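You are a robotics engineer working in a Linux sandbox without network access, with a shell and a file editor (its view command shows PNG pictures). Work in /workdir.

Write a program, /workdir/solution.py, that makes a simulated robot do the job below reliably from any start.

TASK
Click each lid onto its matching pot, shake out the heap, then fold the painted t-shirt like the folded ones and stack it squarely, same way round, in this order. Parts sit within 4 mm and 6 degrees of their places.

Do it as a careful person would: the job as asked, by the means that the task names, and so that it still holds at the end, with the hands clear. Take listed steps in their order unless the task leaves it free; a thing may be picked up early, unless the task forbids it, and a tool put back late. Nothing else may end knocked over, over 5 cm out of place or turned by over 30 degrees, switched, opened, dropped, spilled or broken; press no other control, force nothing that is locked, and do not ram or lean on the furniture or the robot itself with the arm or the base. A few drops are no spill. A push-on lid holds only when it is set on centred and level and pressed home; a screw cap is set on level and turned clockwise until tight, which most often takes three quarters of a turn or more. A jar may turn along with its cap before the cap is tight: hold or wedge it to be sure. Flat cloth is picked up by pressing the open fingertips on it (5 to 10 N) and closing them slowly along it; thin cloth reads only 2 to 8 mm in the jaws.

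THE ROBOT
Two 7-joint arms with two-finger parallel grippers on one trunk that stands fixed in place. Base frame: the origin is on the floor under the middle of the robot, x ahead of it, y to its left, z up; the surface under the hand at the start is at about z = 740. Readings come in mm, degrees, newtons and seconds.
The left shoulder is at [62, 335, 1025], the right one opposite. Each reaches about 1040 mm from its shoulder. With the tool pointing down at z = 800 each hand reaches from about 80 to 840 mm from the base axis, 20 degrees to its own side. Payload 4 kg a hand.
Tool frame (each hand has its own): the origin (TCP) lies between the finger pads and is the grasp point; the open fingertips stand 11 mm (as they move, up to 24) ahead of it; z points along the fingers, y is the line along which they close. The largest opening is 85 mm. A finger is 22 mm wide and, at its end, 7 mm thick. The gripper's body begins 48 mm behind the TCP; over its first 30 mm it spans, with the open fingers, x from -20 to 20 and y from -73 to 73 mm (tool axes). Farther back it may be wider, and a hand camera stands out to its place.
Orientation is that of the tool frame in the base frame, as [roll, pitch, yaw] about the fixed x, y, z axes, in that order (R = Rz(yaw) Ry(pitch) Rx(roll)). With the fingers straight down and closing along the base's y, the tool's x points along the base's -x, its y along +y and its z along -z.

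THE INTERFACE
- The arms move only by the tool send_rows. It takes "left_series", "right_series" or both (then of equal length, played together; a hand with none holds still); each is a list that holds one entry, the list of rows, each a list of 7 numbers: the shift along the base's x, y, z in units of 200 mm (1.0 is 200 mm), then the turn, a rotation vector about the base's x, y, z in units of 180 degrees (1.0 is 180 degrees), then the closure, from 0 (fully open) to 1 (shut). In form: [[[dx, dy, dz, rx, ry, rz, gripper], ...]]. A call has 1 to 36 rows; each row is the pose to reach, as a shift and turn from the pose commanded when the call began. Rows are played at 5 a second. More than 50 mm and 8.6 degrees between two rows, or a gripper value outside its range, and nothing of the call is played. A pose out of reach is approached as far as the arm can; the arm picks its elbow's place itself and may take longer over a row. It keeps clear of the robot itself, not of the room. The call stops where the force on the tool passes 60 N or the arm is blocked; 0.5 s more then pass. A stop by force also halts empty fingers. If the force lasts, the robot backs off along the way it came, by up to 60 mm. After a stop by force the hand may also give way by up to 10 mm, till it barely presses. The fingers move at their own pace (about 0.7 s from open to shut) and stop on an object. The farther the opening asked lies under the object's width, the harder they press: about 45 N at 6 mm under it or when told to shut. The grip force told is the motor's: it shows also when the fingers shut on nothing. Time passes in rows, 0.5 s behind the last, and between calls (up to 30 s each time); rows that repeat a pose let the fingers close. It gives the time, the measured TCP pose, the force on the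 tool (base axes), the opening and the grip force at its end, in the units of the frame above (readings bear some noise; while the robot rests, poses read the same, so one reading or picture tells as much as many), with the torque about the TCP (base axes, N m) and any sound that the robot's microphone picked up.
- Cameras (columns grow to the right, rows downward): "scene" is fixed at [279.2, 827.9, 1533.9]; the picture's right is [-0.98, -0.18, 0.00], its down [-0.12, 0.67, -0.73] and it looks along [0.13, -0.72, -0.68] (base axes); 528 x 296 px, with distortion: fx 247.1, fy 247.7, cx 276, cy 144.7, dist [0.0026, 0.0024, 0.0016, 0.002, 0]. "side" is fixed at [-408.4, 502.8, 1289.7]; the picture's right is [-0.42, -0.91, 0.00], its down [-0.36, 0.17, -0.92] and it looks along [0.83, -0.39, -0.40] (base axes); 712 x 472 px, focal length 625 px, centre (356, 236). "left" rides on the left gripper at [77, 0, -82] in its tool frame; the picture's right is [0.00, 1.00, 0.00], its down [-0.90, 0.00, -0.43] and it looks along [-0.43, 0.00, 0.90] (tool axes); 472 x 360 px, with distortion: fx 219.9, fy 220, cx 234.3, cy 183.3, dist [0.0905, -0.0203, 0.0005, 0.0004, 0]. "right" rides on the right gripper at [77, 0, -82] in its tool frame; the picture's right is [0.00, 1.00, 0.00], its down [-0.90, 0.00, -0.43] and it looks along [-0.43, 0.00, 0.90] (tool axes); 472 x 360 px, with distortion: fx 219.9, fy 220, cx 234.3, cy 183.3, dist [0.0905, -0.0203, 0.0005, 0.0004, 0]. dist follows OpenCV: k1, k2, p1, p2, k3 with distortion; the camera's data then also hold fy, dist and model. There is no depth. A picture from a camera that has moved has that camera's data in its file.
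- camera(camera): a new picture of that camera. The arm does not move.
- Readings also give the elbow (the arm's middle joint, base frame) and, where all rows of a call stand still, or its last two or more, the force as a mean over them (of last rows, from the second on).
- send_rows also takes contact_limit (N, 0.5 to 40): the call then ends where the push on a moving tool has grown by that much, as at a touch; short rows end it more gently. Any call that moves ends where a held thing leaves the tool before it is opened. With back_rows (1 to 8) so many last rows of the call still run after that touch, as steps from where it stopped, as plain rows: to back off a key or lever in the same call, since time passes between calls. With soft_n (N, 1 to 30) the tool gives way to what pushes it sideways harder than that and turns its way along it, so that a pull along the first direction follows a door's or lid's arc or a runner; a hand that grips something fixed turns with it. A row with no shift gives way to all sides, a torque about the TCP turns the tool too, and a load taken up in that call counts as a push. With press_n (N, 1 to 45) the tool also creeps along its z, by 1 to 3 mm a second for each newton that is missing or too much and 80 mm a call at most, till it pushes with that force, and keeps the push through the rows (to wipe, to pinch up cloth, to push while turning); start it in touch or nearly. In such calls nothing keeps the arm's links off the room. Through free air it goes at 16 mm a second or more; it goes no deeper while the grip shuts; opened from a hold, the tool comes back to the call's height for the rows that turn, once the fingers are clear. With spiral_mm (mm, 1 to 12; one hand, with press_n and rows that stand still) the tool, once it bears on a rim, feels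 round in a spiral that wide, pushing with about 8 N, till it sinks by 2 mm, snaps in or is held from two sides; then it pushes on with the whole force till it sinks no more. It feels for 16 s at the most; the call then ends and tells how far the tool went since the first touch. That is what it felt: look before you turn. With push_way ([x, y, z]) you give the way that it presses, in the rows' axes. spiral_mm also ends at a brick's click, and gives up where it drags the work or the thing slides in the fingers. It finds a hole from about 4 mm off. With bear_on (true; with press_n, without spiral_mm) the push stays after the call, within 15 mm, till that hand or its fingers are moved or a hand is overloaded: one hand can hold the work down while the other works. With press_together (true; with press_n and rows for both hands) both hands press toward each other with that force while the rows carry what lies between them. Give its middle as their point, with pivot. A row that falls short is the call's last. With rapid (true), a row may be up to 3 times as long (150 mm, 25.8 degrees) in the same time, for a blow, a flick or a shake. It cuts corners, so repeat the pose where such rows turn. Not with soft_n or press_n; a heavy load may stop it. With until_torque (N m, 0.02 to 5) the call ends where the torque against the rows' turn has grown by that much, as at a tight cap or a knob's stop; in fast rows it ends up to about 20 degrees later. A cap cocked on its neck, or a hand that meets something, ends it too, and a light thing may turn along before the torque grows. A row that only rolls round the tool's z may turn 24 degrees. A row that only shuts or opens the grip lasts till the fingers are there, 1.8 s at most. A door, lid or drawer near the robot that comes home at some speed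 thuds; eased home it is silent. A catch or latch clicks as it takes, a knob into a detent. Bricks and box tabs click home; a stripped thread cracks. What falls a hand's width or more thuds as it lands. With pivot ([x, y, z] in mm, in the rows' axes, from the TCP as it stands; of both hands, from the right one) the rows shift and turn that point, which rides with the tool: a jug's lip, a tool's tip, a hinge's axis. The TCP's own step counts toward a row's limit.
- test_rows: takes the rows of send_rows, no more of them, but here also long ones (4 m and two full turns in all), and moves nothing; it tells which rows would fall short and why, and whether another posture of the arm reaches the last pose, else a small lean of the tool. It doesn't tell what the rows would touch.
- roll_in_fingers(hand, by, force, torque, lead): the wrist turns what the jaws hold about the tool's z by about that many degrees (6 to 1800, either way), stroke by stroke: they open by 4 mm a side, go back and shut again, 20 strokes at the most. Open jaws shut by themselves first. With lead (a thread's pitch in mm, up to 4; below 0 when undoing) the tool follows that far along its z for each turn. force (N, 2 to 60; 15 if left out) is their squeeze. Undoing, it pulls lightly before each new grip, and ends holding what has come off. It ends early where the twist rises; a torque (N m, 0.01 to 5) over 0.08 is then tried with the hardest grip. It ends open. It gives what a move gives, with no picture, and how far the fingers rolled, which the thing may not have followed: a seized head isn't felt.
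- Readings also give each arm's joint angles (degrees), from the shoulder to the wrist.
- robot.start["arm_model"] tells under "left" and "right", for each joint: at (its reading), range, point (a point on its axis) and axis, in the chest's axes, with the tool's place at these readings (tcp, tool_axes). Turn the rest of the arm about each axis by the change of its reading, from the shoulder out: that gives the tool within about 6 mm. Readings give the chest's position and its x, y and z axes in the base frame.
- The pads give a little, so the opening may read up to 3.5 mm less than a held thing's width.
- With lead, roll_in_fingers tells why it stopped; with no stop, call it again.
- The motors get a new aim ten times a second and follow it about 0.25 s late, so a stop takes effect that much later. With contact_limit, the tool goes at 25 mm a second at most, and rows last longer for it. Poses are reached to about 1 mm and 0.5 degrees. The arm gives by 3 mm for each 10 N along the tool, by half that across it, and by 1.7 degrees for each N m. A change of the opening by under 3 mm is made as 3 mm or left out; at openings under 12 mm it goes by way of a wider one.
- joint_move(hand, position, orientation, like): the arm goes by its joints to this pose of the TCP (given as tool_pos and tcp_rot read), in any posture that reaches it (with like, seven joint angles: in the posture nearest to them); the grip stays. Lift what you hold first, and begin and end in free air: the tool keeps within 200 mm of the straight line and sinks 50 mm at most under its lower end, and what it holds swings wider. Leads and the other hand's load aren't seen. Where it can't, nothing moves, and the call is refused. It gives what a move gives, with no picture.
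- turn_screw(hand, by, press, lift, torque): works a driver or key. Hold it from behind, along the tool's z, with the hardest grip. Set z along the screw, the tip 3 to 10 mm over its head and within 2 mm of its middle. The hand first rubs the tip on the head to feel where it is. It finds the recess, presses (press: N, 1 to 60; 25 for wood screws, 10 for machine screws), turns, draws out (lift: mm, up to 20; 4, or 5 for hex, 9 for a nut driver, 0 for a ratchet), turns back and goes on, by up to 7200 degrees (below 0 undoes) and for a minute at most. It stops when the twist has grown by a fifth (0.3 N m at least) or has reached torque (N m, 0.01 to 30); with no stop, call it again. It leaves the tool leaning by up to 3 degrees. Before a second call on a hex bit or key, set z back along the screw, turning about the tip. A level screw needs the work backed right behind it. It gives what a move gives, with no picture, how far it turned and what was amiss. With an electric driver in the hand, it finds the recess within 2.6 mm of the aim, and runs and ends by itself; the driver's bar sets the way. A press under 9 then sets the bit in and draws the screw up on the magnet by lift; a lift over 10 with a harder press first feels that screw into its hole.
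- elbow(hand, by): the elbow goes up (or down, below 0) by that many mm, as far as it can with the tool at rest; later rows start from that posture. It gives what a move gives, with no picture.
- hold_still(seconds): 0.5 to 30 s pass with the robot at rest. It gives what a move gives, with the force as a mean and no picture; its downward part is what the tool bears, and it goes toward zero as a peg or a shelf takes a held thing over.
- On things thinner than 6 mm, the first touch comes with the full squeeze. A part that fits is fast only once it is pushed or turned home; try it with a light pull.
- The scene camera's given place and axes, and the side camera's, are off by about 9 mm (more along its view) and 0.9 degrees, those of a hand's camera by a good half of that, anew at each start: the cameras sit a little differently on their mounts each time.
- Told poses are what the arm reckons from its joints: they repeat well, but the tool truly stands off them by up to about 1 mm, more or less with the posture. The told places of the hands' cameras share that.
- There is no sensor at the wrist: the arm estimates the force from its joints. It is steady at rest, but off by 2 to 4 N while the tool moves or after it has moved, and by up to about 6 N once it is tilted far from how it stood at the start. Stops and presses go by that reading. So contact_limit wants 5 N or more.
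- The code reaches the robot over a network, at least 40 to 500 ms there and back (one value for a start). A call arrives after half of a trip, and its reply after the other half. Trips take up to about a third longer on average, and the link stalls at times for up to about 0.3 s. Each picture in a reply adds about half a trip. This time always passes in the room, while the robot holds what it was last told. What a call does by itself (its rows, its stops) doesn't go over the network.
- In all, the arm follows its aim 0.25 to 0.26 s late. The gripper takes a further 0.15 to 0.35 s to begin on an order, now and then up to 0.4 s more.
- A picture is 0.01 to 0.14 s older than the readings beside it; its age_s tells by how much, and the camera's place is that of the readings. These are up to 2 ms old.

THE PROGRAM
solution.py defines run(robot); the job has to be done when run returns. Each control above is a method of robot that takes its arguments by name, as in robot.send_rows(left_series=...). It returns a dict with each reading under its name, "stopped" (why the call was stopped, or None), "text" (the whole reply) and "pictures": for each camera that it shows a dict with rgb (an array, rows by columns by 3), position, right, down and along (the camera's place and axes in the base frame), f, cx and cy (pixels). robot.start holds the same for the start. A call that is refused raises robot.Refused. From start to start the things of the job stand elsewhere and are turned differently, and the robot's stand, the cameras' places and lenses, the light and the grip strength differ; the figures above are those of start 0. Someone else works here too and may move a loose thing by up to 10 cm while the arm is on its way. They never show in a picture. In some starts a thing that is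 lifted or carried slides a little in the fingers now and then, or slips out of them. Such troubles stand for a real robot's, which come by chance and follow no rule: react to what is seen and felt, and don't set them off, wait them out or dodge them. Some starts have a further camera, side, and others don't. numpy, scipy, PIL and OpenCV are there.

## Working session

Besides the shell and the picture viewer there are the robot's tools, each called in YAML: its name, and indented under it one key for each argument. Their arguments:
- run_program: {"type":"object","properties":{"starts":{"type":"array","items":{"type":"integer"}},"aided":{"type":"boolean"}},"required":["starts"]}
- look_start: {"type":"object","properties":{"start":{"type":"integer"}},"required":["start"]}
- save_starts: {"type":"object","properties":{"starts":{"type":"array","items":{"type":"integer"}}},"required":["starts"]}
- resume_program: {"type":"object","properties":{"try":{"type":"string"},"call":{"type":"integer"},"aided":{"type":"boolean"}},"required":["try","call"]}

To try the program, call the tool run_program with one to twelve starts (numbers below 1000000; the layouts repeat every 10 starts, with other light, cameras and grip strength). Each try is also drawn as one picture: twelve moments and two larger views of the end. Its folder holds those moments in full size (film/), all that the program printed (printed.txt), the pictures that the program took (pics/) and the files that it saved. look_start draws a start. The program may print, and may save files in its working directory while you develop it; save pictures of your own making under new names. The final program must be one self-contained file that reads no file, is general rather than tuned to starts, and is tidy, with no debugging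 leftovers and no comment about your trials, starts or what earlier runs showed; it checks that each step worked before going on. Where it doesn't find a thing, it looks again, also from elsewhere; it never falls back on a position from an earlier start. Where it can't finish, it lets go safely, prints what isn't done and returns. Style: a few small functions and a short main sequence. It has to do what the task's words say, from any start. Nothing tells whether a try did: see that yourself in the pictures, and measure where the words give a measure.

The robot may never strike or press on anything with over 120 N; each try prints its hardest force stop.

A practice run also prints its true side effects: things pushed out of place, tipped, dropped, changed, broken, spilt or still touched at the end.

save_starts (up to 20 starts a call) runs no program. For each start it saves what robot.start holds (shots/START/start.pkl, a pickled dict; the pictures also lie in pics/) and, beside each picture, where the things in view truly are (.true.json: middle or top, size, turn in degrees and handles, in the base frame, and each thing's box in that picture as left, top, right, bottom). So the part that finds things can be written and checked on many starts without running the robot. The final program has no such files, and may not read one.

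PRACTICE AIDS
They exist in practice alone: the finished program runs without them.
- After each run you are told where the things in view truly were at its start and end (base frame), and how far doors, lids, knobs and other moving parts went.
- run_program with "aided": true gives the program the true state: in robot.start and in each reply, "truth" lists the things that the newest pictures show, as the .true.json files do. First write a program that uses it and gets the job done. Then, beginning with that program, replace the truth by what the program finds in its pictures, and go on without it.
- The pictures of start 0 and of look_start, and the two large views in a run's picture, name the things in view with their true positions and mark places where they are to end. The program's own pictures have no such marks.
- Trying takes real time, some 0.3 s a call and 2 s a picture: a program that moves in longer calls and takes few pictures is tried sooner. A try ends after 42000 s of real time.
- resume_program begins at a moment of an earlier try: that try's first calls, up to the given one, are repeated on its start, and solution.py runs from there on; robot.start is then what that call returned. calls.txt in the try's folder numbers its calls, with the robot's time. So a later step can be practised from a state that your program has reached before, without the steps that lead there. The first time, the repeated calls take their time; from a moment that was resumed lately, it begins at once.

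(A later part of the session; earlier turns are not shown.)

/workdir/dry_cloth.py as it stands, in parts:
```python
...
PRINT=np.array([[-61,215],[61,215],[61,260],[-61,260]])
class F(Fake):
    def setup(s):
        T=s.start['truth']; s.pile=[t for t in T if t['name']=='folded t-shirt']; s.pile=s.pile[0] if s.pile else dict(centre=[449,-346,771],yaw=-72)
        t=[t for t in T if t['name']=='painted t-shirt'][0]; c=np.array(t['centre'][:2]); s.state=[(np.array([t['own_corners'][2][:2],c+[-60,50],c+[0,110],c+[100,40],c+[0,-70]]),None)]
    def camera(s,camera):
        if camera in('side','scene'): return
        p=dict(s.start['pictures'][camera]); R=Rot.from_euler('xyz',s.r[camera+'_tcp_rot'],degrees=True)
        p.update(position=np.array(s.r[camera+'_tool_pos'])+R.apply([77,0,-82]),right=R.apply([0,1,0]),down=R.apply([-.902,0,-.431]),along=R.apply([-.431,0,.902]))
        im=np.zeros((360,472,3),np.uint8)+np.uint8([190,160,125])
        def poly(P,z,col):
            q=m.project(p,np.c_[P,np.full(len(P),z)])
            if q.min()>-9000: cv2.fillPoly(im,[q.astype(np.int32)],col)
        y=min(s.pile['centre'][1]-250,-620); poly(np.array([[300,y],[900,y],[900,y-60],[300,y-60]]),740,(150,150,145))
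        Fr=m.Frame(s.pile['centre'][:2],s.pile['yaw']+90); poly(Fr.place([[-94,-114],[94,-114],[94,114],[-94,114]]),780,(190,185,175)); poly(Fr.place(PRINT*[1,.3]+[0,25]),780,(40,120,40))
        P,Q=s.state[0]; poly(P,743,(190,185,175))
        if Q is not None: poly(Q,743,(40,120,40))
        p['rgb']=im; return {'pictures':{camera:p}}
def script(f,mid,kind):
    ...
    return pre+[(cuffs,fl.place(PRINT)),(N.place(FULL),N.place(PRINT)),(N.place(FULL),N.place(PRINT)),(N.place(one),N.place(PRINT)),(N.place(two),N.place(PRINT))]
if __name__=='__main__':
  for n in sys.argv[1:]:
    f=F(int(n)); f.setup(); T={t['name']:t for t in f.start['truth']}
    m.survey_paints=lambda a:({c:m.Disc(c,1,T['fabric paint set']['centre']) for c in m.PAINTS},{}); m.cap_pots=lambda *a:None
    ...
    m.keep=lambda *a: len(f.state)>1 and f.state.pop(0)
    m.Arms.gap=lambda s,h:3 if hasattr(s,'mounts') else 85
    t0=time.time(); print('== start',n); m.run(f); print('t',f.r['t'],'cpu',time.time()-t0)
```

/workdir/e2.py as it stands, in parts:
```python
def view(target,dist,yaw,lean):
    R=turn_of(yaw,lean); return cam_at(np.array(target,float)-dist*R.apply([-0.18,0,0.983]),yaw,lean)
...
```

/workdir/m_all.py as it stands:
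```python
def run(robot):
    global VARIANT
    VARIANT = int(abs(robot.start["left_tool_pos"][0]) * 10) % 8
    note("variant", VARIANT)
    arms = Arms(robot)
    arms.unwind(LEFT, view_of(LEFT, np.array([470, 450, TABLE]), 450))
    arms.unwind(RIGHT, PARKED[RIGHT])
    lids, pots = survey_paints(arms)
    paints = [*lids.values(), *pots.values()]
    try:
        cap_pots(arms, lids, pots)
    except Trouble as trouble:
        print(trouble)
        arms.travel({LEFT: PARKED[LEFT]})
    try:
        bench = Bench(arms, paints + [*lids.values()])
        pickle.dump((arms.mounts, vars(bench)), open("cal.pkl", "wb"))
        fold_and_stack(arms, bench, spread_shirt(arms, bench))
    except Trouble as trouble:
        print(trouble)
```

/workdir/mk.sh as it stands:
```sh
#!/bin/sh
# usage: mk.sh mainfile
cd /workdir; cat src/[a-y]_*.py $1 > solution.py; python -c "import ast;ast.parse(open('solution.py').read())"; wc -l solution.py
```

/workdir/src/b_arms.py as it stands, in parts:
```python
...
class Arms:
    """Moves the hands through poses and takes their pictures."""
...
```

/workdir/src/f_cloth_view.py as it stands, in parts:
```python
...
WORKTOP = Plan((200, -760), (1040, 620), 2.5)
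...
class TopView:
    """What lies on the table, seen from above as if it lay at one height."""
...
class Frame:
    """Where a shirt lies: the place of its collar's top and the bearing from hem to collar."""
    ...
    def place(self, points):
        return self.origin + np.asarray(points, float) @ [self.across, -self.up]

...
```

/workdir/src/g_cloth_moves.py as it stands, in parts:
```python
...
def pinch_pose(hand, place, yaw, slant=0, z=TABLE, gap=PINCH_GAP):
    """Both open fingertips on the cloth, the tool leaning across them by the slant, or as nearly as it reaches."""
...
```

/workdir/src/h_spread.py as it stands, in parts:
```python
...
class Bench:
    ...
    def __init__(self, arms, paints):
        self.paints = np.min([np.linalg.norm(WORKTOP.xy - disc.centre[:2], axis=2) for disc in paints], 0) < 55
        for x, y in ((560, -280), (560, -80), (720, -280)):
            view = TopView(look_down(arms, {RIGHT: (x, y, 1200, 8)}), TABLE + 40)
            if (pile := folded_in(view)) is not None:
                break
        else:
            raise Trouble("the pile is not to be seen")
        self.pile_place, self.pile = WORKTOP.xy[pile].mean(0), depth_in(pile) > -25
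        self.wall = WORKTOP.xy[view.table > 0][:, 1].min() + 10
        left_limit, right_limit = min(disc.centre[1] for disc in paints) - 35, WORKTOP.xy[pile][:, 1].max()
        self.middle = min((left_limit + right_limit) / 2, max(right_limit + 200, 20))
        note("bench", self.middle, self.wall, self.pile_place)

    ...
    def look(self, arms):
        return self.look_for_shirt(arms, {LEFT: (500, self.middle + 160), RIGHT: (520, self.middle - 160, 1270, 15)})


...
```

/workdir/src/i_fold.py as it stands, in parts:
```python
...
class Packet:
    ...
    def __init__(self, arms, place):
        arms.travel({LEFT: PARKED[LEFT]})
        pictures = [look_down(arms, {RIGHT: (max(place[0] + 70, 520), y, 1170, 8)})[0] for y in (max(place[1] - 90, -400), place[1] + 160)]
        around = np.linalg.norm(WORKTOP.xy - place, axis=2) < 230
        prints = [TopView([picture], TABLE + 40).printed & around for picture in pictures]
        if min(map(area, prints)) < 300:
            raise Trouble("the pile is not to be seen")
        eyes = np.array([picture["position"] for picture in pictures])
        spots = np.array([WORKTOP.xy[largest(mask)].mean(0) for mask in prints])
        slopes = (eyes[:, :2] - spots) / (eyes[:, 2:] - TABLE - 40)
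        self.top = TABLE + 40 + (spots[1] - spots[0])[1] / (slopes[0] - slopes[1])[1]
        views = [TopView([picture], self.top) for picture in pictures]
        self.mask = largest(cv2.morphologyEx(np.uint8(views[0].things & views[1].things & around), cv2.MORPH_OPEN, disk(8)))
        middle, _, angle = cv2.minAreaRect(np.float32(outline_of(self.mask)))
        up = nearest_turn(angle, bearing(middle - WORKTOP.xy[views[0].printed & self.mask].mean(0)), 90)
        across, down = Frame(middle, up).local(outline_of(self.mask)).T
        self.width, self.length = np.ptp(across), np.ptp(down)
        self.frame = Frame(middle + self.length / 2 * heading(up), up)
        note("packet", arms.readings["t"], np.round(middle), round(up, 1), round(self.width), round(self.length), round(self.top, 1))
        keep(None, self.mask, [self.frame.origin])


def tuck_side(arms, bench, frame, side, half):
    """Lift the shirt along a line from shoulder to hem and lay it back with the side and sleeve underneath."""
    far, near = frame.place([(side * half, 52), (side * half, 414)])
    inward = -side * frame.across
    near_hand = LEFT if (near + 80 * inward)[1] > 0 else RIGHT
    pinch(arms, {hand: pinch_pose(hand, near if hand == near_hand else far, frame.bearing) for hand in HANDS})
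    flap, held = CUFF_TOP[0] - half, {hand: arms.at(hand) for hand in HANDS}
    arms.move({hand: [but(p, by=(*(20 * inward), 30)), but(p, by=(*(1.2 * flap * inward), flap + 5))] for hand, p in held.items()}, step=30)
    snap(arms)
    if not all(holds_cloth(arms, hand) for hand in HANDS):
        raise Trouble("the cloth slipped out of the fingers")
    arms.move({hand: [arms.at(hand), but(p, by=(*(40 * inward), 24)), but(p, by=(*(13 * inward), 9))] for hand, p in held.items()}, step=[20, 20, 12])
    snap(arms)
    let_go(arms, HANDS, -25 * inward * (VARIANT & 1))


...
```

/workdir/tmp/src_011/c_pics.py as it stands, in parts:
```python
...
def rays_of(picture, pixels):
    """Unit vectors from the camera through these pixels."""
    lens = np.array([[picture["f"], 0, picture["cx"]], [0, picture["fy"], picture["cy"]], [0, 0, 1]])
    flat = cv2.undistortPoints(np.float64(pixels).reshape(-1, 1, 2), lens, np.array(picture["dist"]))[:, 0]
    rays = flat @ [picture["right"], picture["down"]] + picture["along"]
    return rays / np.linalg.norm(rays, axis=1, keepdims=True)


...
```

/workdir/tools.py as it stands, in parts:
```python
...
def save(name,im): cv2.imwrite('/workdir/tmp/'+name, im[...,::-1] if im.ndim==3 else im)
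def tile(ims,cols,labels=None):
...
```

```bash
cd /workdir; python - <<'EOF'
p='dry_cloth.py'; s=open(p).read()
a=s.index("        im=np.zeros((360,472,3)"); b=s.index("        p['rgb']=im;")
s=s[:a]+'''        rays=m.rays_of(p,np.dstack(np.meshgrid(np.arange(472),np.arange(360)))).reshape(360,472,3); e=p['position']
        def hit(z): return np.where(rays[...,2:]<-0.02,e[:2]+rays[...,:2]*(z-e[2])/rays[...,2:],1e5)
        wall=[-582,-630,-585,-630,-630,-630,-632,-680,-520,-682][s.layout]; h=hit(740)
        im=np.zeros((360,472,3),np.uint8)+np.uint8([150,150,145]); im[(h[...,0]>305)&(h[...,0]<1020)&(h[...,1]>wall)&(h[...,1]<800)]=[190,160,125]
        def poly(P,z,col):
            M=np.zeros((2000,1200),np.uint8); cv2.fillPoly(M,[(P+[0,1000]).astype(np.int32)],1); h=np.float32(hit(z)+[0,1000])
            im[cv2.remap(M,h[...,0],h[...,1],cv2.INTER_NEAREST)>0]=col
        P,Q=s.state[0]; poly(P,743,(190,185,175))
        if Q is not None: poly(Q,743,(40,120,40))
        Fr=m.Frame(s.pile['centre'][:2],s.pile['yaw']+90)
        for z in (742,755,770,782): poly(Fr.place([[-94,-114],[94,-114],[94,114],[-94,114]]),z,(190,185,175))
        poly(Fr.place(PRINT*[1,.3]+[0,25]),782,(40,120,40))
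'''+s[b:]
s=s.replace("f=F(int(n)); f.setup();","f=F(int(n)); f.layout=int(n)%10; f.setup();").replace("(h[...,0]>305)","(h[...,0]>min(305,s.pile['centre'][0]-180))")
open(p,'w').write(s)
EOF
V=1 python dry_cloth.py 8 7 2>&1 | tail -70
```

```text
== start 8
   2 ('bench', (100.0), (-470.0), array([ 504.69949455, -208.23211183]))
   3 ('view', 5.7, 'hem', inf, None, np.False_, (18100.0))
   9 ('pinch', 17.599999999999998, ('right', [703.0, -310.0, 763.0, -73.0, 0.0, -0.0, 36.0], 8.0, 3, [0.0, 0.0, 0.0]), None)
   17 ('pinch', 37.50000000000001, ('left', [704.0, 121.0, 763.0, 26.0, 0.0, 0.0, 36.0], 8.0, 3, [0.0, 0.0, 0.0]), None)
   23 ('view', 52.500000000000014, 'hem', np.float32(0.9), (array([919.,  98.]), 3), np.True_, (106762.5))
   23 ('flat?', np.float32(9.2), array([466., 142.]), 171, (67.0), 106)
   26 ('pinch', 58.40000000000003, ('left', [499.0, 205.0, 763.0, 3.0, 0.0, 0.0, 36.0], 8.0, 3, [0.0, 0.0, 0.0]), ('right', [514.0, -51.0, 763.0, 3.0, 0.0, 0.0, 36.0], 8.0, 3, [0.0, 0.0, 0.0]), None)
   31 ('view', 72.70000000000005, 'hem', np.float32(7.9), (array([805., 216.]), 19), np.True_, (130643.75))
   36 ('pinch', 82.50000000000007, ('left', [650.0, 309.0, 763.0, -12.0, 0.0, -0.0, 36.0], 8.0, 3, [0.0, 0.0, 0.0]), None)
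   44 ('pinch', 101.6000000000001, ('right', [661.0, -118.0, 763.0, 3.0, 0.0, 0.0, 36.0], 8.0, 3, [0.0, 0.0, 0.0]), None)
   50 ('view', 116.4000000000001, 'hem', np.float32(8.5), (array([564., 431.]), 92), np.True_, (103068.75))
   53 ('pinch', 122.30000000000013, ('right', [648.0, 27.0, 763.0, 3.0, 0.0, 0.0, 36.0], 8.0, 3, [0.0, 0.0, 0.0]), ('left', [368.0, 217.0, 763.0, 48.0, 0.0, 0.0, 36.0], 8.0, 3, [0.0, 0.0, 0.0]), None)
   59 ('view', 137.50000000000009, 'hem', np.float32(8.5), (array([564., 431.]), 92), np.True_, (71912.5))
   62 ('pinch', 143.40000000000003, ('right', [648.0, 27.0, 763.0, 3.0, 0.0, 0.0, 36.0], 8.0, 3, [0.0, 0.0, 0.0]), ('left', [383.0, 160.0, 763.0, 57.0, 0.0, 0.0, 36.0], 8.0, 3, [0.0, 0.0, 0.0]), None)
   68 ('view', 158.6, 'hem', np.float32(8.5), (array([564., 431.]), 92), np.True_, (71912.5))
   71 ('pinch', 164.49999999999994, ('right', [648.0, 27.0, 763.0, 3.0, 0.0, 0.0, 36.0], 8.0, 3, [0.0, 0.0, 0.0]), ('left', [383.0, 160.0, 763.0, 57.0, 0.0, 0.0, 36.0], 8.0, 3, [0.0, 0.0, 0.0]), None)
   77 ('view', 179.6999999999999, 'hem', np.float32(8.5), (array([564., 431.]), 92), np.True_, (71912.5))
   80 ('pinch', 185.59999999999985, ('right', [648.0, 27.0, 763.0, 3.0, 0.0, 0.0, 36.0], 8.0, 3, [0.0, 0.0, 0.0]), ('left', [383.0, 160.0, 763.0, 57.0, 0.0, 0.0, 36.0], 8.0, 3, [0.0, 0.0, 0.0]), None)
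   86 ('view', 200.7999999999998, 'hem', np.float32(8.5), (array([564., 431.]), 92), np.True_, (71912.5))
   89 ('pinch', 206.69999999999976, ('right', [648.0, 27.0, 763.0, 3.0, 0.0, 0.0, 36.0], 8.0, 3, [0.0, 0.0, 0.0]), ('left', [383.0, 160.0, 763.0, 57.0, 0.0, 0.0, 36.0], 8.0, 3, [0.0, 0.0, 0.0]), None)
the shirt does not come to lie flat
t 219.79999999999973 cpu 4.141849517822266
== start 7
the pile is not to be seen
t 6.2 cpu 0.34754180908203125
```

```bash
cd /workdir; cat > dbg.py <<'EOF'
import dry_cloth as D, numpy as np, sys
from tools import *
m=D.m; ims=[]
T0=m.TopView.__init__
def init(s,*a,**k):
    T0(s,*a,**k); im=np.dstack([s.seen*90+s.things*160,s.table*90+s.things*160,s.things*250]).clip(0,255).astype(np.uint8); ims.append(im[::-1,::-1])
m.TopView.__init__=init
src=open('dry_cloth.py').read(); main=src[src.index("if __name__=='__main__':"):].replace("if __name__=='__main__':","if 1:")
exec(main,vars(D))
save('a.png',tile(ims[:6]+ims[-3:],3))
EOF
python dbg.py 8 7 | tail -3
```

```text
== start 7
the pile is not to be seen
t 6.2 cpu 0.3372936248779297
```

View /workdir/tmp/a.png

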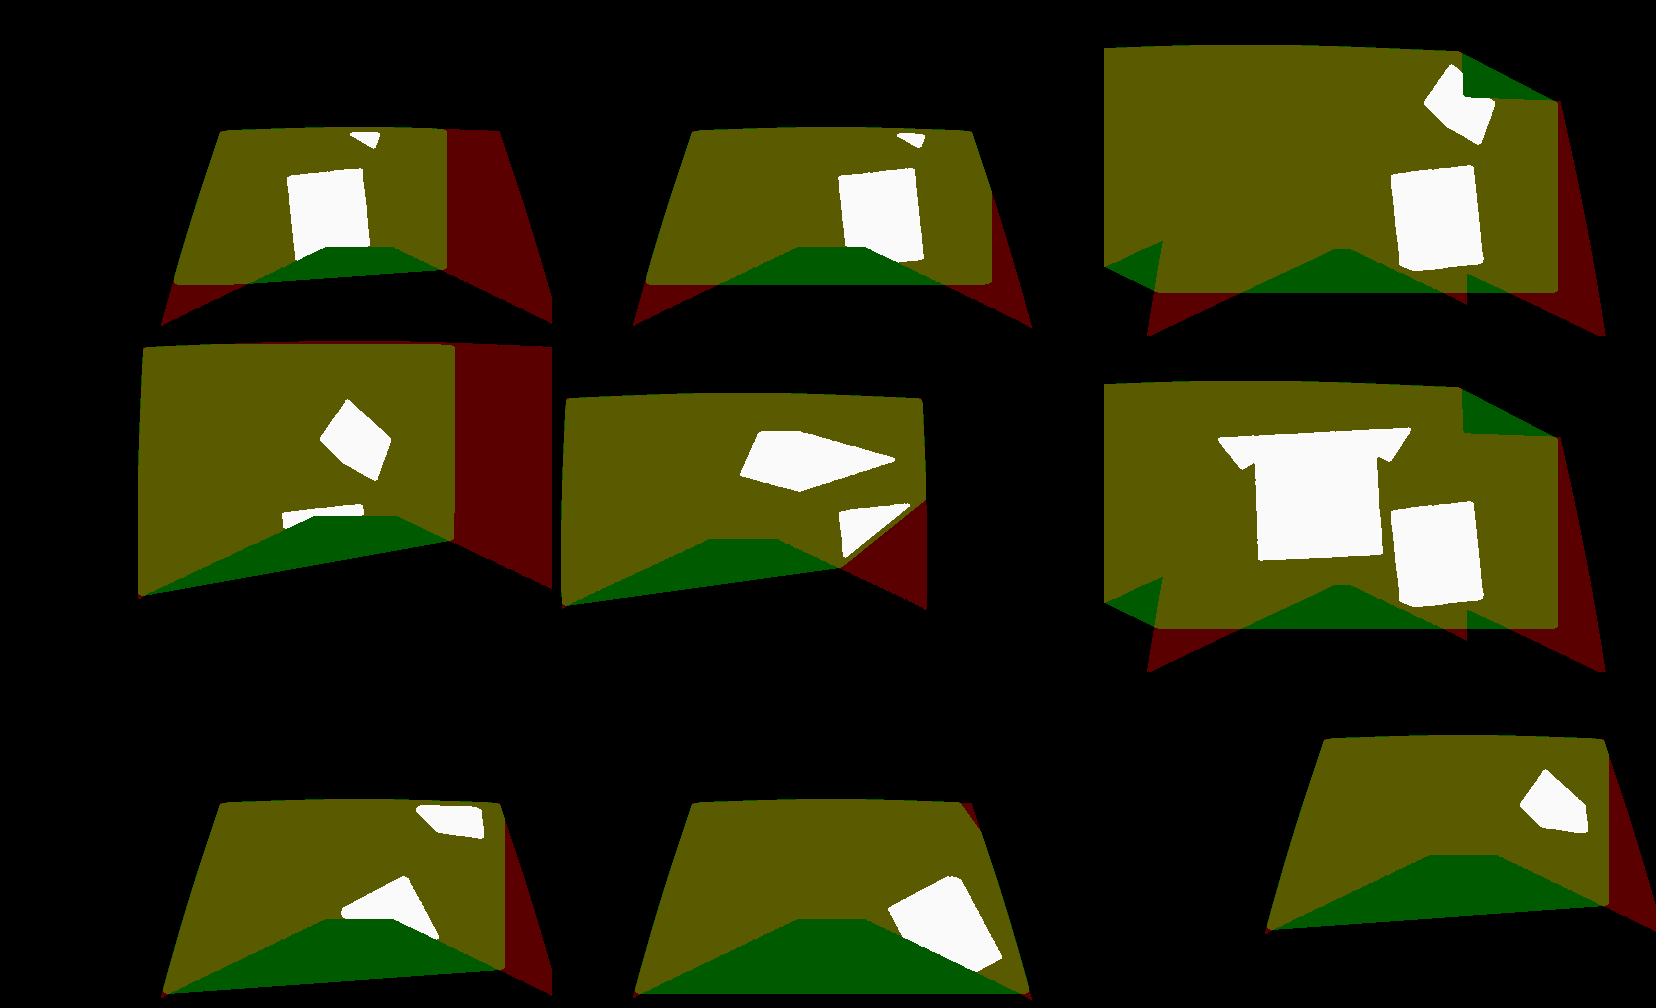

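```bash
cd /workdir; python - <<'EOF'
p='src/h_spread.py'; s=open(p).read()
s=s.replace("for x, y in ((560, -280), (560, -80), (720, -280)):","for x, y in ((540, -300), (440, -120), (620, -200)):").replace("(x, y, 1200, 8)","(x, y, 1290, 0)")
s=s.replace("RIGHT: (520, self.middle - 160, 1270, 15)","RIGHT: (540, self.middle - 160, 1280, 0)")
s=s.replace("self.wall = WORKTOP.xy[view.table > 0][:, 1].min() + 10","self.wall = WORKTOP.xy[view.table > 0][:, 1].min() - 15")
open(p,'w').write(s)
p='src/i_fold.py'; s=open(p).read()
s=s.replace("(max(place[0] + 70, 520), y, 1170, 8)","(place[0] + 85, y, 1230, 0)")
open(p,'w').write(s)
p='dry_cloth.py'; s=open(p).read()
s=s.replace("m.Arms.gap=lambda s,h:3 if hasattr(s,'mounts') else 85","m.Arms.gap=lambda s,h:max(3,s.grip[h]) if hasattr(s,'mounts') else 85")
open(p,'w').write(s)
EOF
./mk.sh m_all.py; V=1 python dry_cloth.py 8 7 2>&1 | tail -70
```

```text
1133 solution.py
== start 8
   1 ('bench', (97.5), (-517.5), array([ 494.06740037, -204.3874982 ]))
   2 ('view', 3.7, 'hem', inf, None, np.False_, (11625.0))
   8 ('pinch', 15.599999999999998, ('right', [703.0, -310.0, 763.0, -73.0, 0.0, -0.0, 36.0], 8.0, 3, [0.0, 0.0, 0.0]), None)
   16 ('pinch', 35.5, ('left', [704.0, 121.0, 763.0, 26.0, 0.0, 0.0, 36.0], 8.0, 3, [0.0, 0.0, 0.0]), None)
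   22 ('view', 50.50000000000001, 'hem', np.float32(1.0), (array([918.,  96.]), 3), np.True_, (106856.25))
   22 ('flat?', np.float32(9.4), array([581., -91.]), -98, (191.0), -60)
   25 ('pinch', 56.40000000000002, ('left', [499.0, 200.0, 763.0, 3.0, 0.0, 0.0, 36.0], 8.0, 3, [0.0, 0.0, 0.0]), ('right', [514.0, -53.0, 763.0, 3.0, 0.0, 0.0, 36.0], 8.0, 3, [0.0, 0.0, 0.0]), None)
   30 ('view', 70.70000000000003, 'hem', np.float32(1.0), (array([783.,  97.]), 2), np.True_, (141625.0))
   30 ('flat?', np.float32(1.9), array([787.,  98.]), 2, (439.0), 2)
   33 ('packet', 77.50000000000004, array([ 496., -203.]), (6.2), 194, 238, (779.7))
   36 ('pinch', 83.70000000000006, ('left', [377.0, -14.0, 763.0, 2.0, 0.0, 0.0, 36.0], 8.0, 3, [0.0, 0.0, 0.0]), ('right', [742.0, -1.0, 764.0, 2.0, 14.0, 1.0, 36.0], 8.0, 3, [0.0, 0.0, 0.0]), None)
   40 ('fold', 93.50000000000007, [[3, 2, 2, 3, 2, 2, 3, 1, 2, 3, 3, 2, 2, 3, 4, 4, 3, 1]], 6, 440)
!! arms near 41 116
!! arms near 42 115
!! arms near 43 115
   43 ('pinch', 99.80000000000008, ('left', [364.0, 182.0, 763.0, 2.0, 0.0, 0.0, 36.0], 8.0, 3, [0.0, 0.0, 0.0]), ('right', [719.0, 195.0, 764.0, 2.0, 38.0, 1.0, 36.0], 8.0, 3, [0.0, 0.0, 0.0]), None)
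!! arms near 44 89
!! arms near 45 89
!! arms near 46 112
!! arms near 47 117
   47 ('fold', 109.6000000000001, [[-1, 0, 0, 1, -1, 0, 1, -1, -1, 0, 1, -1, 0, 1, 1, 0, 0, -1], [-7, -6, -5, -5, -5, -6, -5, -4, -4, -6, -5, -4, -6, -5, -5, -4, -6, -5]], 0, 434)
   50 ('pinch', 116.10000000000011, ('left', [539.0, 161.0, 765.0, 92.0, 1.0, -24.0, 36.0], 8.0, 3, [0.0, 0.0, 0.0]), ('right', [543.0, 18.0, 763.0, -88.0, 0.0, -0.0, 36.0], 8.0, 3, [0.0, 0.0, 0.0]), None)
   57 ('packet', 136.10000000000005, array([ 494., -204.]), (6.0), 192, 232, (779.7))
t 136.60000000000005 cpu 2.87677001953125
== start 7
   1 ('bench', (14.0), (-665.0), array([ 382.76013609, -368.76311313]))
   3 ('view', 6.6000000000000005, 'hem', inf, None, np.False_, (19700.0))
!! right elbow 7 [ 347. -522. 1237.]
!! right elbow 8 [ 375. -527. 1218.]
!! right elbow 9 [ 377. -527. 1218.]
   9 ('pinch', 19.299999999999994, ('right', [651.0, -598.0, 763.0, 107.0, -0.0, 0.0, 36.0], 8.0, 3, [0.0, 0.0, 0.0]), None)
!! right elbow 10 [ 377. -527. 1218.]
!! right elbow 11 [ 230. -522. 1238.]
   17 ('pinch', 39.80000000000001, ('left', [704.0, 121.0, 763.0, 26.0, 0.0, 0.0, 36.0], 8.0, 3, [0.0, 0.0, 0.0]), None)
   23 ('view', 54.60000000000002, 'hem', np.float32(0.9), (array([918.,  13.]), 3), np.True_, (106668.75))
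   23 ('flat?', np.float32(9.3), array([473., -76.]), -165, (68.0), -99)
   26 ('pinch', 60.500000000000036, ('left', [499.0, 117.0, 763.0, 3.0, 0.0, 0.0, 36.0], 8.0, 3, [0.0, 0.0, 0.0]), ('right', [514.0, -136.0, 763.0, 3.0, 0.0, 0.0, 36.0], 8.0, 3, [0.0, 0.0, 0.0]), None)
   32 ('view', 76.90000000000006, 'hem', np.float32(1.0), (array([783.,  14.]), 2), np.True_, (142556.25))
   32 ('flat?', np.float32(1.9), array([788.,  15.]), 2, (439.0), 2)
   35 ('packet', 83.90000000000008, array([ 381., -369.]), (28.1), 190, 230, (780.9))
   38 ('pinch', 90.3000000000001, ('left', [738.0, -82.0, 765.0, 2.0, 24.0, 1.0, 36.0], 8.0, 3, [0.0, 0.0, 0.0]), ('right', [378.0, -96.0, 763.0, 2.0, 0.0, 0.0, 36.0], 8.0, 3, [0.0, 0.0, 0.0]), None)
!! arms near 39 133
!! arms near 40 133
   42 ('fold', 100.7000000000001, [[-1, 0, 1, 0, 0, -1, -1, 0, 1, 2, 0, 1, -1, 0, 0, 1, 0, 0]], 3, 440)
   45 ('pinch', 107.00000000000011, ('left', [367.0, 94.0, 763.0, 2.0, 0.0, 0.0, 36.0], 8.0, 3, [0.0, 0.0, 0.0]), ('right', [727.0, 108.0, 765.0, 2.0, 24.0, 1.0, 36.0], 8.0, 3, [0.0, 0.0, 0.0]), None)
!! arms near 46 119
!! arms near 47 119
   49 ('fold', 117.40000000000012, [[0, 0, 1, 0, 0, -1, -1, 0, 1, 0, 0, 1, -1, 0, 0, -1, -1, 0], [-2, -2, -1, -3, -2, -1, -3, -2, -2, -3, -2, -2, -1, -3, -2, -1, -3, -2]], 0, 437)
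   52 ('pinch', 123.90000000000013, ('left', [548.0, 74.0, 763.0, 92.0, 1.0, -24.0, 50.0], 8.0, 3, [0.0, 0.0, 0.0]), ('right', [554.0, -64.0, 761.0, -88.0, 0.0, -0.0, 50.0], 8.0, 3, [0.0, 0.0, 0.0]), None)
!! arms near 56 135
!! arms near 57 133
   59 ('packet', 144.30000000000007, array([ 381., -369.]), (28.1), 190, 230, (780.9))
t 144.80000000000007 cpu 3.0731654167175293
```

```bash
cd /workdir; python - <<'EOF'
p='src/i_fold.py'; s=open(p).read()
s=s.replace("pinch_pose(hand, near if hand == near_hand else far, frame.bearing) for hand in HANDS})","pinch_pose(hand, near, frame.bearing, 20) if hand == near_hand else pinch_pose(hand, far, frame.bearing) for hand in HANDS})")
s=s.replace("np.ptp(across), np.ptp(down)","np.ptp(across) - 3, np.ptp(down) - 3")
open(p,'w').write(s)
EOF
./mk.sh m_all.py; python dry_cloth.py 0 1 2 3 4 5 6 7 8 9 2>&1 | tr '\n' ';' | sed 's/==/\n==/g'; echo; K=1 V=1 python dry_cloth.py 3 | cut -c1-180 | head -12;  K=2 V=1 python dry_cloth.py 3 | cut -c1-180 | head -14
```

```text
1133 solution.py

== start 0;!! right elbow 7 [ 382. -475. 1226.];!! right elbow 8 [ 406. -479. 1207.];!! right elbow 9 [ 409. -479. 1207.];!! right elbow 10 [ 409. -479. 1207.];!! right elbow 11 [ 239. -475. 1226.];t 143.20000000000007 cpu 2.9703176021575928;
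== start 1;t 142.4000000000001 cpu 3.030407190322876;
== start 2;!! right elbow 7 [ 346. -472. 1273.];!! right elbow 8 [ 378. -475. 1254.];!! right elbow 9 [ 382. -475. 1254.];!! right elbow 10 [ 382. -475. 1254.];!! right elbow 11 [ 232. -472. 1274.];t 140.90000000000006 cpu 3.008908987045288;
== start 3;!! right elbow 7 [ 385. -490. 1178.];!! right elbow 8 [ 423. -493. 1157.];!! right elbow 9 [ 425. -493. 1157.];!! right elbow 10 [ 425. -493. 1157.];!! right elbow 11 [ 239. -491. 1184.];t 145.4000000000001 cpu 3.059417963027954;
== start 4;!! right elbow 7 [ 390. -471. 1201.];!! right elbow 8 [ 420. -474. 1183.];!! right elbow 9 [ 422. -474. 1183.];!! right elbow 10 [ 422. -474. 1183.];!! right elbow 11 [ 241. -471. 1202.];t 141.9000000000001 cpu 3.0427985191345215;
== start 5;!! right elbow 7 [ 379. -493. 1216.];!! right elbow 8 [ 403. -497. 1198.];!! right elbow 9 [ 406. -497. 1198.];!! right elbow 10 [ 406. -497. 1198.];!! right elbow 11 [ 238. -493. 1216.];t 142.10000000000008 cpu 2.961695909500122;
== start 6;t 140.9000000000001 cpu 2.975529432296753;
== start 7;!! right elbow 7 [ 347. -522. 1237.];!! right elbow 8 [ 375. -527. 1218.];!! right elbow 9 [ 377. -527. 1218.];!! right elbow 10 [ 377. -527. 1218.];!! right elbow 11 [ 230. -522. 1238.];t 144.80000000000007 cpu 3.0232043266296387;
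== start 8;t 136.60000000000005 cpu 2.8511571884155273;
== start 9;!! right elbow 8 [ 384. -471. 1248.];!! right elbow 9 [ 388. -471. 1248.];!! right elbow 10 [ 388. -471. 1248.];t 142.50000000000009 cpu 3.0512402057647705;
== start 3
   1 ('bench', 20, (-620.0), array([ 462.5434564 , -335.45898578]))
   3 ('view', 6.6000000000000005, 'hem', inf, None, np.False_, (20331.25))
!! right elbow 7 [ 385. -490. 1178.]
!! right elbow 8 [ 423. -493. 1157.]
!! right elbow 9 [ 425. -493. 1157.]
   9 ('pinch', 19.299999999999994, ('right', [724.0, -553.0, 763.0, 117.0, -0.0, 0.0, 36.0], 8.0, 3, [0.0, 0.0, 0.0]), None)
!! right elbow 10 [ 425. -493. 1157.]
!! right elbow 11 [ 239. -491. 1184.]
   17 ('pinch', 39.80000000000001, ('left', [704.0, 121.0, 763.0, 26.0, 0.0, 0.0, 36.0], 8.0, 3, [0.0, 0.0, 0.0]), None)
   23 ('view', 54.60000000000002, 'hem', np.float32(8.9), (array([346.,  63.]), -180), np.False_, (78781.25))
   26 ('pinch', 60.70000000000003, ('right', [765.0, -166.0, 763.0, 18.0, 6.0, 2.0, 36.0], 8.0, 3, [0.0, 0.0, 0.0]), ('left', [611.0, 176.0, 763.0, 25.0, 0.0, 0.0, 36.0], 8.0, 3, [
== start 3
   1 ('bench', 20, (-620.0), array([ 462.5434564 , -335.45898578]))
   3 ('view', 6.6000000000000005, 'hem', inf, None, np.False_, (20331.25))
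!! right elbow 7 [ 385. -490. 1178.]
!! right elbow 8 [ 423. -493. 1157.]
!! right elbow 9 [ 425. -493. 1157.]
   9 ('pinch', 19.299999999999994, ('right', [724.0, -553.0, 763.0, 117.0, -0.0, 0.0, 36.0], 8.0, 3, [0.0, 0.0, 0.0]), None)
!! right elbow 10 [ 425. -493. 1157.]
!! right elbow 11 [ 239. -491. 1184.]
   17 ('pinch', 39.80000000000001, ('left', [704.0, 121.0, 763.0, 26.0, 0.0, 0.0, 36.0], 8.0, 3, [0.0, 0.0, 0.0]), None)
   23 ('view', 54.60000000000002, 'hem', np.float32(0.9), (array([918.,  19.]), 3), np.False_, (106962.5))
   27 ('pinch', 63.20000000000003, ('right', [756.0, 221.0, 763.0, 15.0, 42.0, 12.0, 36.0], 8.0, 3, [0.0, 0.0, 0.0]), None)
   35 ('pinch', 83.50000000000007, ('left', [730.0, 208.0, 763.0, -5.0, 0.0, -0.0, 36.0], 8.0, 3, [0.0, 0.0, 0.0]), None)
   41 ('view', 98.30000000000008, 'hem', np.float32(0.9), (array([918.,  19.]), 3), np.True_, (106962.5))
```

```bash
cd /workdir; rm -f log.txt views.pkl cal.pkl
```

```text
(no output)
```

run_program:
  starts: [30,31,32,33,34,35,36,37,38,39]

```text
start 30: the program ran to its end; ended at 498 s after 296 calls; force stops 0; side effects: tee is still touched; picture: runs/012_start30/film.png
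truly, at the start (base frame, mm): fabric paint set middle [512.0, 387.0, 765.0], turned 33.0 degrees; red pot lid middle [371.0, 515.0, 752.0], turned -156.0 degrees; blue pot lid middle [571.0, 530.0, 751.0], turned 100.0 degrees; yellow pot lid middle [307.0, 474.0, 750.0], turned 94.0 degrees; painted t-shirt middle [763.0, -448.0, 772.0], its own corners (two of the hem, then the upper outer ends) [[749.0, -370.0, 741.0], [765.0, -441.0, 741.0], [670.0, -508.0, 741.0], [833.0, -385.0, 741.0]], the middle of its top edge [750.0, -534.0, 745.0], 21% lying open; paint set board middle [447.0, 464.0, 743.0], turned -90.0 degrees; folded t-shirt middle [467.0, -260.0, 771.0], turned -69.0 degrees; folded t-shirt middle [473.0, -258.0, 750.0], turned -70.0 degrees
truly, at the end (base frame, mm): fabric paint set middle [515.0, 388.0, 765.0], turned 33.0 degrees; red pot lid middle [553.0, 330.0, 784.0], turned -155.0 degrees; blue pot lid middle [515.0, 387.0, 786.0], turned 100.0 degrees; yellow pot lid middle [478.0, 444.0, 789.0], turned 92.0 degrees; painted t-shirt middle [719.0, 57.0, 755.0], its own corners (two of the hem, then the upper outer ends) [[808.0, -168.0, 742.0], [782.0, 34.0, 742.0], [725.0, 289.0, 779.0], [668.0, -135.0, 759.0]], the middle of its top edge [759.0, 92.0, 753.0], 38% lying open; paint set board middle [448.0, 464.0, 743.0], turned -90.0 degrees; folded t-shirt middle [473.0, -258.0, 750.0], turned -70.0 degrees; folded t-shirt middle [467.0, -260.0, 771.0], turned -69.0 degrees
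the fingers did not catch the cloth

start 31: the program ran to its end; ended at 633 s after 333 calls; force stops 0; side effects: none; picture: runs/012_start31/film.png
truly, at the start (base frame, mm): fabric paint set middle [405.0, 348.0, 766.0], turned -75.0 degrees; red pot lid middle [428.0, 469.0, 752.0], turned -96.0 degrees; blue pot lid middle [532.0, 447.0, 752.0], turned -60.0 degrees; yellow pot lid middle [369.0, 519.0, 750.0], turned -30.0 degrees; painted t-shirt middle [785.0, -483.0, 772.0], its own corners (two of the hem, then the upper outer ends) [[814.0, -409.0, 741.0], [791.0, -478.0, 741.0], [675.0, -486.0, 741.0], [878.0, -465.0, 741.0]], the middle of its top edge [729.0, -549.0, 745.0], 20% lying open; paint set board middle [424.0, 427.0, 743.0], turned -96.0 degrees; folded t-shirt middle [449.0, -346.0, 771.0], turned -72.0 degrees; folded t-shirt middle [455.0, -341.0, 750.0], turned -73.0 degrees
truly, at the end (base frame, mm): fabric paint set middle [408.0, 348.0, 766.0], turned -76.0 degrees; red pot lid middle [341.0, 330.0, 784.0], turned -96.0 degrees; blue pot lid middle [407.0, 347.0, 787.0], turned -60.0 degrees; yellow pot lid middle [473.0, 363.0, 789.0], turned -29.0 degrees; painted t-shirt middle [446.0, -349.0, 793.0], its own corners (two of the hem, then the upper outer ends) [[530.0, -246.0, 789.0], [572.0, -360.0, 792.0], [477.0, -352.0, 805.0], [482.0, -366.0, 797.0]], the middle of its top edge [539.0, -316.0, 787.0], 30% lying open; folded t-shirt middle [448.0, -346.0, 771.0], turned -72.0 degrees; paint set board middle [425.0, 427.0, 743.0], turned -96.0 degrees; folded t-shirt middle [455.0, -341.0, 750.0], turned -73.0 degrees
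the pile is not to be seen

start 32: the program ran to its end; ended at 702 s after 379 calls; force stops 0; side effects: none; picture: runs/012_start32/film.png
truly, at the start (base frame, mm): fabric paint set middle [403.0, 384.0, 765.0], turned 85.0 degrees; red pot lid middle [376.0, 485.0, 752.0], turned -81.0 degrees; blue pot lid middle [527.0, 504.0, 752.0], turned -13.0 degrees; yellow pot lid middle [297.0, 556.0, 751.0], turned -143.0 degrees; painted t-shirt middle [709.0, -428.0, 772.0], its own corners (two of the hem, then the upper outer ends) [[694.0, -350.0, 741.0], [711.0, -421.0, 741.0], [617.0, -490.0, 741.0], [778.0, -363.0, 741.0]], the middle of its top edge [697.0, -514.0, 745.0], 21% lying open; paint set board middle [400.0, 472.0, 743.0], turned -92.0 degrees; folded t-shirt middle [418.0, -217.0, 771.0], turned -100.0 degrees; folded t-shirt middle [424.0, -224.0, 750.0], turned -101.0 degrees
truly, at the end (base frame, mm): fabric paint set middle [405.0, 385.0, 765.0], turned 85.0 degrees; red pot lid middle [473.0, 376.0, 786.0], turned -80.0 degrees; blue pot lid middle [405.0, 381.0, 786.0], turned -12.0 degrees; yellow pot lid middle [337.0, 387.0, 786.0], turned -144.0 degrees; painted t-shirt middle [413.0, -218.0, 792.0], its own corners (two of the hem, then the upper outer ends) [[548.0, -134.0, 781.0], [521.0, -279.0, 793.0], [474.0, -219.0, 789.0], [431.0, -250.0, 794.0]], the middle of its top edge [506.0, -228.0, 787.0], 31% lying open; paint set board middle [400.0, 472.0, 743.0], turned -92.0 degrees; folded t-shirt middle [418.0, -217.0, 771.0], turned -100.0 degrees; folded t-shirt middle [424.0, -224.0, 750.0], turned -101.0 degrees
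the pile is not to be seen

start 33: the program ran to its end; ended at 626 s after 333 calls; force stops 0; side effects: none; picture: runs/012_start33/film.png
truly, at the start (base frame, mm): fabric paint set middle [382.0, 341.0, 766.0], turned 108.0 degrees; red pot lid middle [439.0, 431.0, 752.0], turned -177.0 degrees; blue pot lid middle [509.0, 488.0, 752.0], turned -63.0 degrees; yellow pot lid middle [324.0, 489.0, 752.0], turned 38.0 degrees; painted t-shirt middle [796.0, -524.0, 772.0], its own corners (two of the hem, then the upper outer ends) [[796.0, -444.0, 741.0], [800.0, -517.0, 741.0], [695.0, -567.0, 741.0], [876.0, -473.0, 741.0]], the middle of its top edge [769.0, -606.0, 745.0], 21% lying open; paint set board middle [430.0, 428.0, 743.0], turned -83.0 degrees; folded t-shirt middle [464.0, -335.0, 771.0], turned -96.0 degrees
truly, at the end (base frame, mm): fabric paint set middle [385.0, 340.0, 766.0], turned 108.0 degrees; red pot lid middle [449.0, 359.0, 789.0], turned -177.0 degrees; blue pot lid middle [385.0, 338.0, 787.0], turned -63.0 degrees; yellow pot lid middle [320.0, 317.0, 785.0], turned 38.0 degrees; painted t-shirt middle [458.0, -338.0, 793.0], its own corners (two of the hem, then the upper outer ends) [[570.0, -266.0, 792.0], [570.0, -387.0, 792.0], [521.0, -331.0, 787.0], [482.0, -376.0, 798.0]], the middle of its top edge [559.0, -347.0, 789.0], 28% lying open; folded t-shirt middle [464.0, -335.0, 771.0], turned -96.0 degrees; paint set board middle [431.0, 428.0, 743.0], turned -83.0 degrees; folded t-shirt middle [471.0, -340.0, 750.0], turned -97.0 degrees

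start 34: the program ran to its end; ended at 649 s after 333 calls; force stops 0; side effects: none; picture: runs/012_start34/film.png
truly, at the start (base frame, mm): fabric paint set middle [431.0, 342.0, 766.0], turned 69.0 degrees; red pot lid middle [415.0, 469.0, 752.0], turned -22.0 degrees; blue pot lid middle [555.0, 448.0, 751.0], turned -12.0 degrees; yellow pot lid middle [311.0, 443.0, 752.0], turned -111.0 degrees; painted t-shirt middle [788.0, -467.0, 772.0], its own corners (two of the hem, then the upper outer ends) [[784.0, -388.0, 741.0], [792.0, -460.0, 741.0], [690.0, -516.0, 741.0], [865.0, -412.0, 741.0]], the middle of its top edge [766.0, -551.0, 745.0], 21% lying open; paint set board middle [420.0, 408.0, 743.0], turned -88.0 degrees; folded t-shirt middle [421.0, -374.0, 771.0], turned -100.0 degrees; folded t-shirt middle [427.0, -381.0, 750.0], turned -102.0 degrees
truly, at the end (base frame, mm): fabric paint set middle [433.0, 341.0, 766.0], turned 69.0 degrees; red pot lid middle [497.0, 314.0, 785.0], turned -23.0 degrees; blue pot lid middle [433.0, 339.0, 787.0], turned -11.0 degrees; yellow pot lid middle [370.0, 364.0, 789.0], turned -110.0 degrees; painted t-shirt middle [413.0, -381.0, 791.0], its own corners (two of the hem, then the upper outer ends) [[554.0, -317.0, 788.0], [512.0, -466.0, 791.0], [482.0, -403.0, 787.0], [435.0, -409.0, 793.0]], the middle of its top edge [507.0, -390.0, 787.0], 31% lying open; folded t-shirt middle [421.0, -374.0, 771.0], turned -100.0 degrees; paint set board middle [421.0, 408.0, 743.0], turned -88.0 degrees; folded t-shirt middle [427.0, -381.0, 750.0], turned -102.0 degrees
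the pile is not to be seen

start 35: the program ran to its end; ended at 465 s after 247 calls; force stops 0; side effects: tee is still touched; picture: runs/012_start35/film.png
truly, at the start (base frame, mm): fabric paint set middle [576.0, 406.0, 765.0], turned 3.0 degrees; red pot lid middle [421.0, 425.0, 752.0], turned -23.0 degrees; blue pot lid middle [403.0, 356.0, 752.0], turned -156.0 degrees; yellow pot lid middle [329.0, 414.0, 752.0], turned -136.0 degrees; painted t-shirt middle [742.0, -481.0, 772.0], its own corners (two of the hem, then the upper outer ends) [[706.0, -410.0, 741.0], [743.0, -473.0, 741.0], [671.0, -565.0, 741.0], [791.0, -400.0, 741.0]], the middle of its top edge [754.0, -567.0, 745.0], 21% lying open; paint set board middle [436.0, 419.0, 743.0], turned -89.0 degrees; folded t-shirt middle [476.0, -360.0, 771.0], turned -96.0 degrees; folded t-shirt middle [483.0, -365.0, 750.0], turned -97.0 degrees
truly, at the end (base frame, mm): fabric paint set middle [576.0, 406.0, 765.0], turned 3.0 degrees; red pot lid middle [582.0, 338.0, 785.0], turned -25.0 degrees; blue pot lid middle [579.0, 406.0, 786.0], turned -156.0 degrees; yellow pot lid middle [575.0, 474.0, 787.0], turned -135.0 degrees; painted t-shirt middle [613.0, -222.0, 902.0], its own corners (two of the hem, then the upper outer ends) [[636.0, -278.0, 742.0], [651.0, -192.0, 845.0], [629.0, -207.0, 1138.0], [591.0, -193.0, 741.0]], the middle of its top edge [660.0, -253.0, 910.0], 11% lying open; folded t-shirt middle [476.0, -360.0, 771.0], turned -96.0 degrees
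the cloth slipped out of the fingers

start 36: the program ran to its end; ended at 697 s after 371 calls; force stops 0; side effects: none; picture: runs/012_start36/film.png
truly, at the start (base frame, mm): fabric paint set middle [419.0, 365.0, 767.0], turned -78.0 degrees; red pot lid middle [316.0, 443.0, 752.0], turned -77.0 degrees; blue pot lid middle [563.0, 496.0, 752.0], turned 39.0 degrees; yellow pot lid middle [374.0, 503.0, 750.0], turned 90.0 degrees; painted t-shirt middle [739.0, -455.0, 772.0], its own corners (two of the hem, then the upper outer ends) [[766.0, -381.0, 741.0], [745.0, -451.0, 741.0], [629.0, -463.0, 741.0], [832.0, -434.0, 741.0]], the middle of its top edge [686.0, -524.0, 745.0], 21% lying open; paint set board middle [446.0, 430.0, 743.0], turned -79.0 degrees; folded t-shirt middle [466.0, -316.0, 771.0], turned -98.0 degrees; folded t-shirt middle [473.0, -323.0, 750.0], turned -99.0 degrees
truly, at the end (base frame, mm): fabric paint set middle [421.0, 366.0, 767.0], turned -78.0 degrees; red pot lid middle [354.0, 351.0, 788.0], turned -78.0 degrees; blue pot lid middle [421.0, 366.0, 788.0], turned 41.0 degrees; yellow pot lid middle [487.0, 380.0, 788.0], turned 91.0 degrees; painted t-shirt middle [747.0, 74.0, 753.0], its own corners (two of the hem, then the upper outer ends) [[743.0, -163.0, 742.0], [669.0, 45.0, 756.0], [638.0, 148.0, 741.0], [654.0, 66.0, 744.0]], the middle of its top edge [798.0, 229.0, 750.0], 38% lying open; folded t-shirt middle [466.0, -316.0, 771.0], turned -98.0 degrees; folded t-shirt middle [473.0, -323.0, 750.0], turned -99.0 degrees; paint set board middle [447.0, 430.0, 743.0], turned -79.0 degrees
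the shirt does not come to lie flat

start 37: the program ran to its end; ended at 365 s after 229 calls; force stops 0; side effects: none; picture: runs/012_start37/film.png
truly, at the start (base frame, mm): fabric paint set middle [370.0, 303.0, 767.0], turned -80.0 degrees; red pot lid middle [394.0, 451.0, 752.0], turned -75.0 degrees; blue pot lid middle [486.0, 403.0, 752.0], turned 7.0 degrees; yellow pot lid middle [325.0, 451.0, 752.0], turned 46.0 degrees; painted t-shirt middle [704.0, -542.0, 772.0], its own corners (two of the hem, then the upper outer ends) [[674.0, -468.0, 741.0], [705.0, -534.0, 741.0], [627.0, -621.0, 741.0], [759.0, -465.0, 741.0]], the middle of its top edge [710.0, -628.0, 745.0], 20% lying open; paint set board middle [385.0, 374.0, 743.0], turned -95.0 degrees; folded t-shirt middle [382.0, -369.0, 771.0], turned -62.0 degrees; folded t-shirt middle [387.0, -370.0, 750.0], turned -63.0 degrees
truly, at the end (base frame, mm): fabric paint set middle [372.0, 303.0, 767.0], turned -80.0 degrees; red pot lid middle [305.0, 292.0, 788.0], turned -74.0 degrees; blue pot lid middle [372.0, 303.0, 788.0], turned 8.0 degrees; yellow pot lid middle [439.0, 315.0, 788.0], turned 42.0 degrees; painted t-shirt middle [704.0, -542.0, 772.0], its own corners (two of the hem, then the upper outer ends) [[674.0, -468.0, 741.0], [705.0, -534.0, 741.0], [627.0, -621.0, 741.0], [759.0, -465.0, 741.0]], the middle of its top edge [710.0, -628.0, 745.0], 20% lying open; paint set board middle [386.0, 374.0, 743.0], turned -95.0 degrees; folded t-shirt middle [382.0, -369.0, 771.0], turned -62.0 degrees; folded t-shirt middle [387.0, -370.0, 750.0], turned -63.0 degrees
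the fingers did not catch the cloth

start 38: the program ran to its end; ended at 677 s after 337 calls; force stops 0; side effects: none; picture: runs/012_start38/film.png
truly, at the start (base frame, mm): fabric paint set middle [612.0, 497.0, 766.0], turned -106.0 degrees; red pot lid middle [495.0, 651.0, 752.0], turned 8.0 degrees; blue pot lid middle [421.0, 517.0, 752.0], turned -52.0 degrees; yellow pot lid middle [392.0, 604.0, 751.0], turned 60.0 degrees; painted t-shirt middle [781.0, -291.0, 772.0], its own corners (two of the hem, then the upper outer ends) [[790.0, -212.0, 741.0], [785.0, -285.0, 741.0], [675.0, -322.0, 741.0], [866.0, -250.0, 741.0]], the middle of its top edge [744.0, -369.0, 745.0], 20% lying open; paint set board middle [526.0, 573.0, 743.0], turned -90.0 degrees; folded t-shirt middle [495.0, -204.0, 771.0], turned -84.0 degrees; folded t-shirt middle [504.0, -199.0, 750.0], turned -85.0 degrees
truly, at the end (base frame, mm): fabric paint set middle [616.0, 497.0, 766.0], turned -106.0 degrees; red pot lid middle [474.0, 538.0, 752.0], turned -151.0 degrees; blue pot lid middle [423.0, 517.0, 752.0], turned -52.0 degrees; yellow pot lid middle [393.0, 604.0, 751.0], turned 60.0 degrees; painted t-shirt middle [665.0, 119.0, 750.0], its own corners (two of the hem, then the upper outer ends) [[582.0, 294.0, 742.0], [736.0, 245.0, 764.0], [758.0, -47.0, 750.0], [471.0, 155.0, 742.0]], the middle of its top edge [632.0, -19.0, 742.0], 64% lying open; folded t-shirt middle [495.0, -204.0, 771.0], turned -84.0 degrees; folded t-shirt middle [504.0, -199.0, 750.0], turned -85.0 degrees; paint set board middle [528.0, 573.0, 743.0], turned -90.0 degrees
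the red lid is not to be found
the shirt does not come to lie flat

start 39: the program ran to its end; ended at 634 s after 380 calls; force stops 0; side effects: none; picture: runs/012_start39/film.png
truly, at the start (base frame, mm): fabric paint set middle [409.0, 353.0, 767.0], turned -93.0 degrees; red pot lid middle [448.0, 430.0, 752.0], turned -9.0 degrees; blue pot lid middle [534.0, 406.0, 752.0], turned 179.0 degrees; yellow pot lid middle [279.0, 454.0, 751.0], turned 107.0 degrees; painted t-shirt middle [688.0, -504.0, 772.0], its own corners (two of the hem, then the upper outer ends) [[655.0, -432.0, 741.0], [689.0, -497.0, 741.0], [614.0, -586.0, 741.0], [740.0, -426.0, 741.0]], the middle of its top edge [697.0, -591.0, 745.0], 21% lying open; paint set board middle [411.0, 388.0, 743.0], turned -93.0 degrees; folded t-shirt middle [390.0, -312.0, 771.0], turned -97.0 degrees; folded t-shirt middle [396.0, -318.0, 750.0], turned -98.0 degrees
truly, at the end (base frame, mm): fabric paint set middle [409.0, 352.0, 767.0], turned -92.0 degrees; red pot lid middle [341.0, 355.0, 788.0], turned -11.0 degrees; blue pot lid middle [409.0, 352.0, 788.0], turned -179.0 degrees; yellow pot lid middle [477.0, 349.0, 788.0], turned 108.0 degrees; painted t-shirt middle [390.0, -303.0, 793.0], its own corners (two of the hem, then the upper outer ends) [[517.0, -223.0, 748.0], [486.0, -367.0, 790.0], [437.0, -296.0, 787.0], [456.0, -232.0, 791.0]], the middle of its top edge [486.0, -337.0, 790.0], 31% lying open; folded t-shirt middle [390.0, -312.0, 771.0], turned -97.0 degrees; folded t-shirt middle [396.0, -318.0, 750.0], turned -98.0 degrees; paint set board middle [410.0, 387.0, 743.0], turned -92.0 degrees
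```

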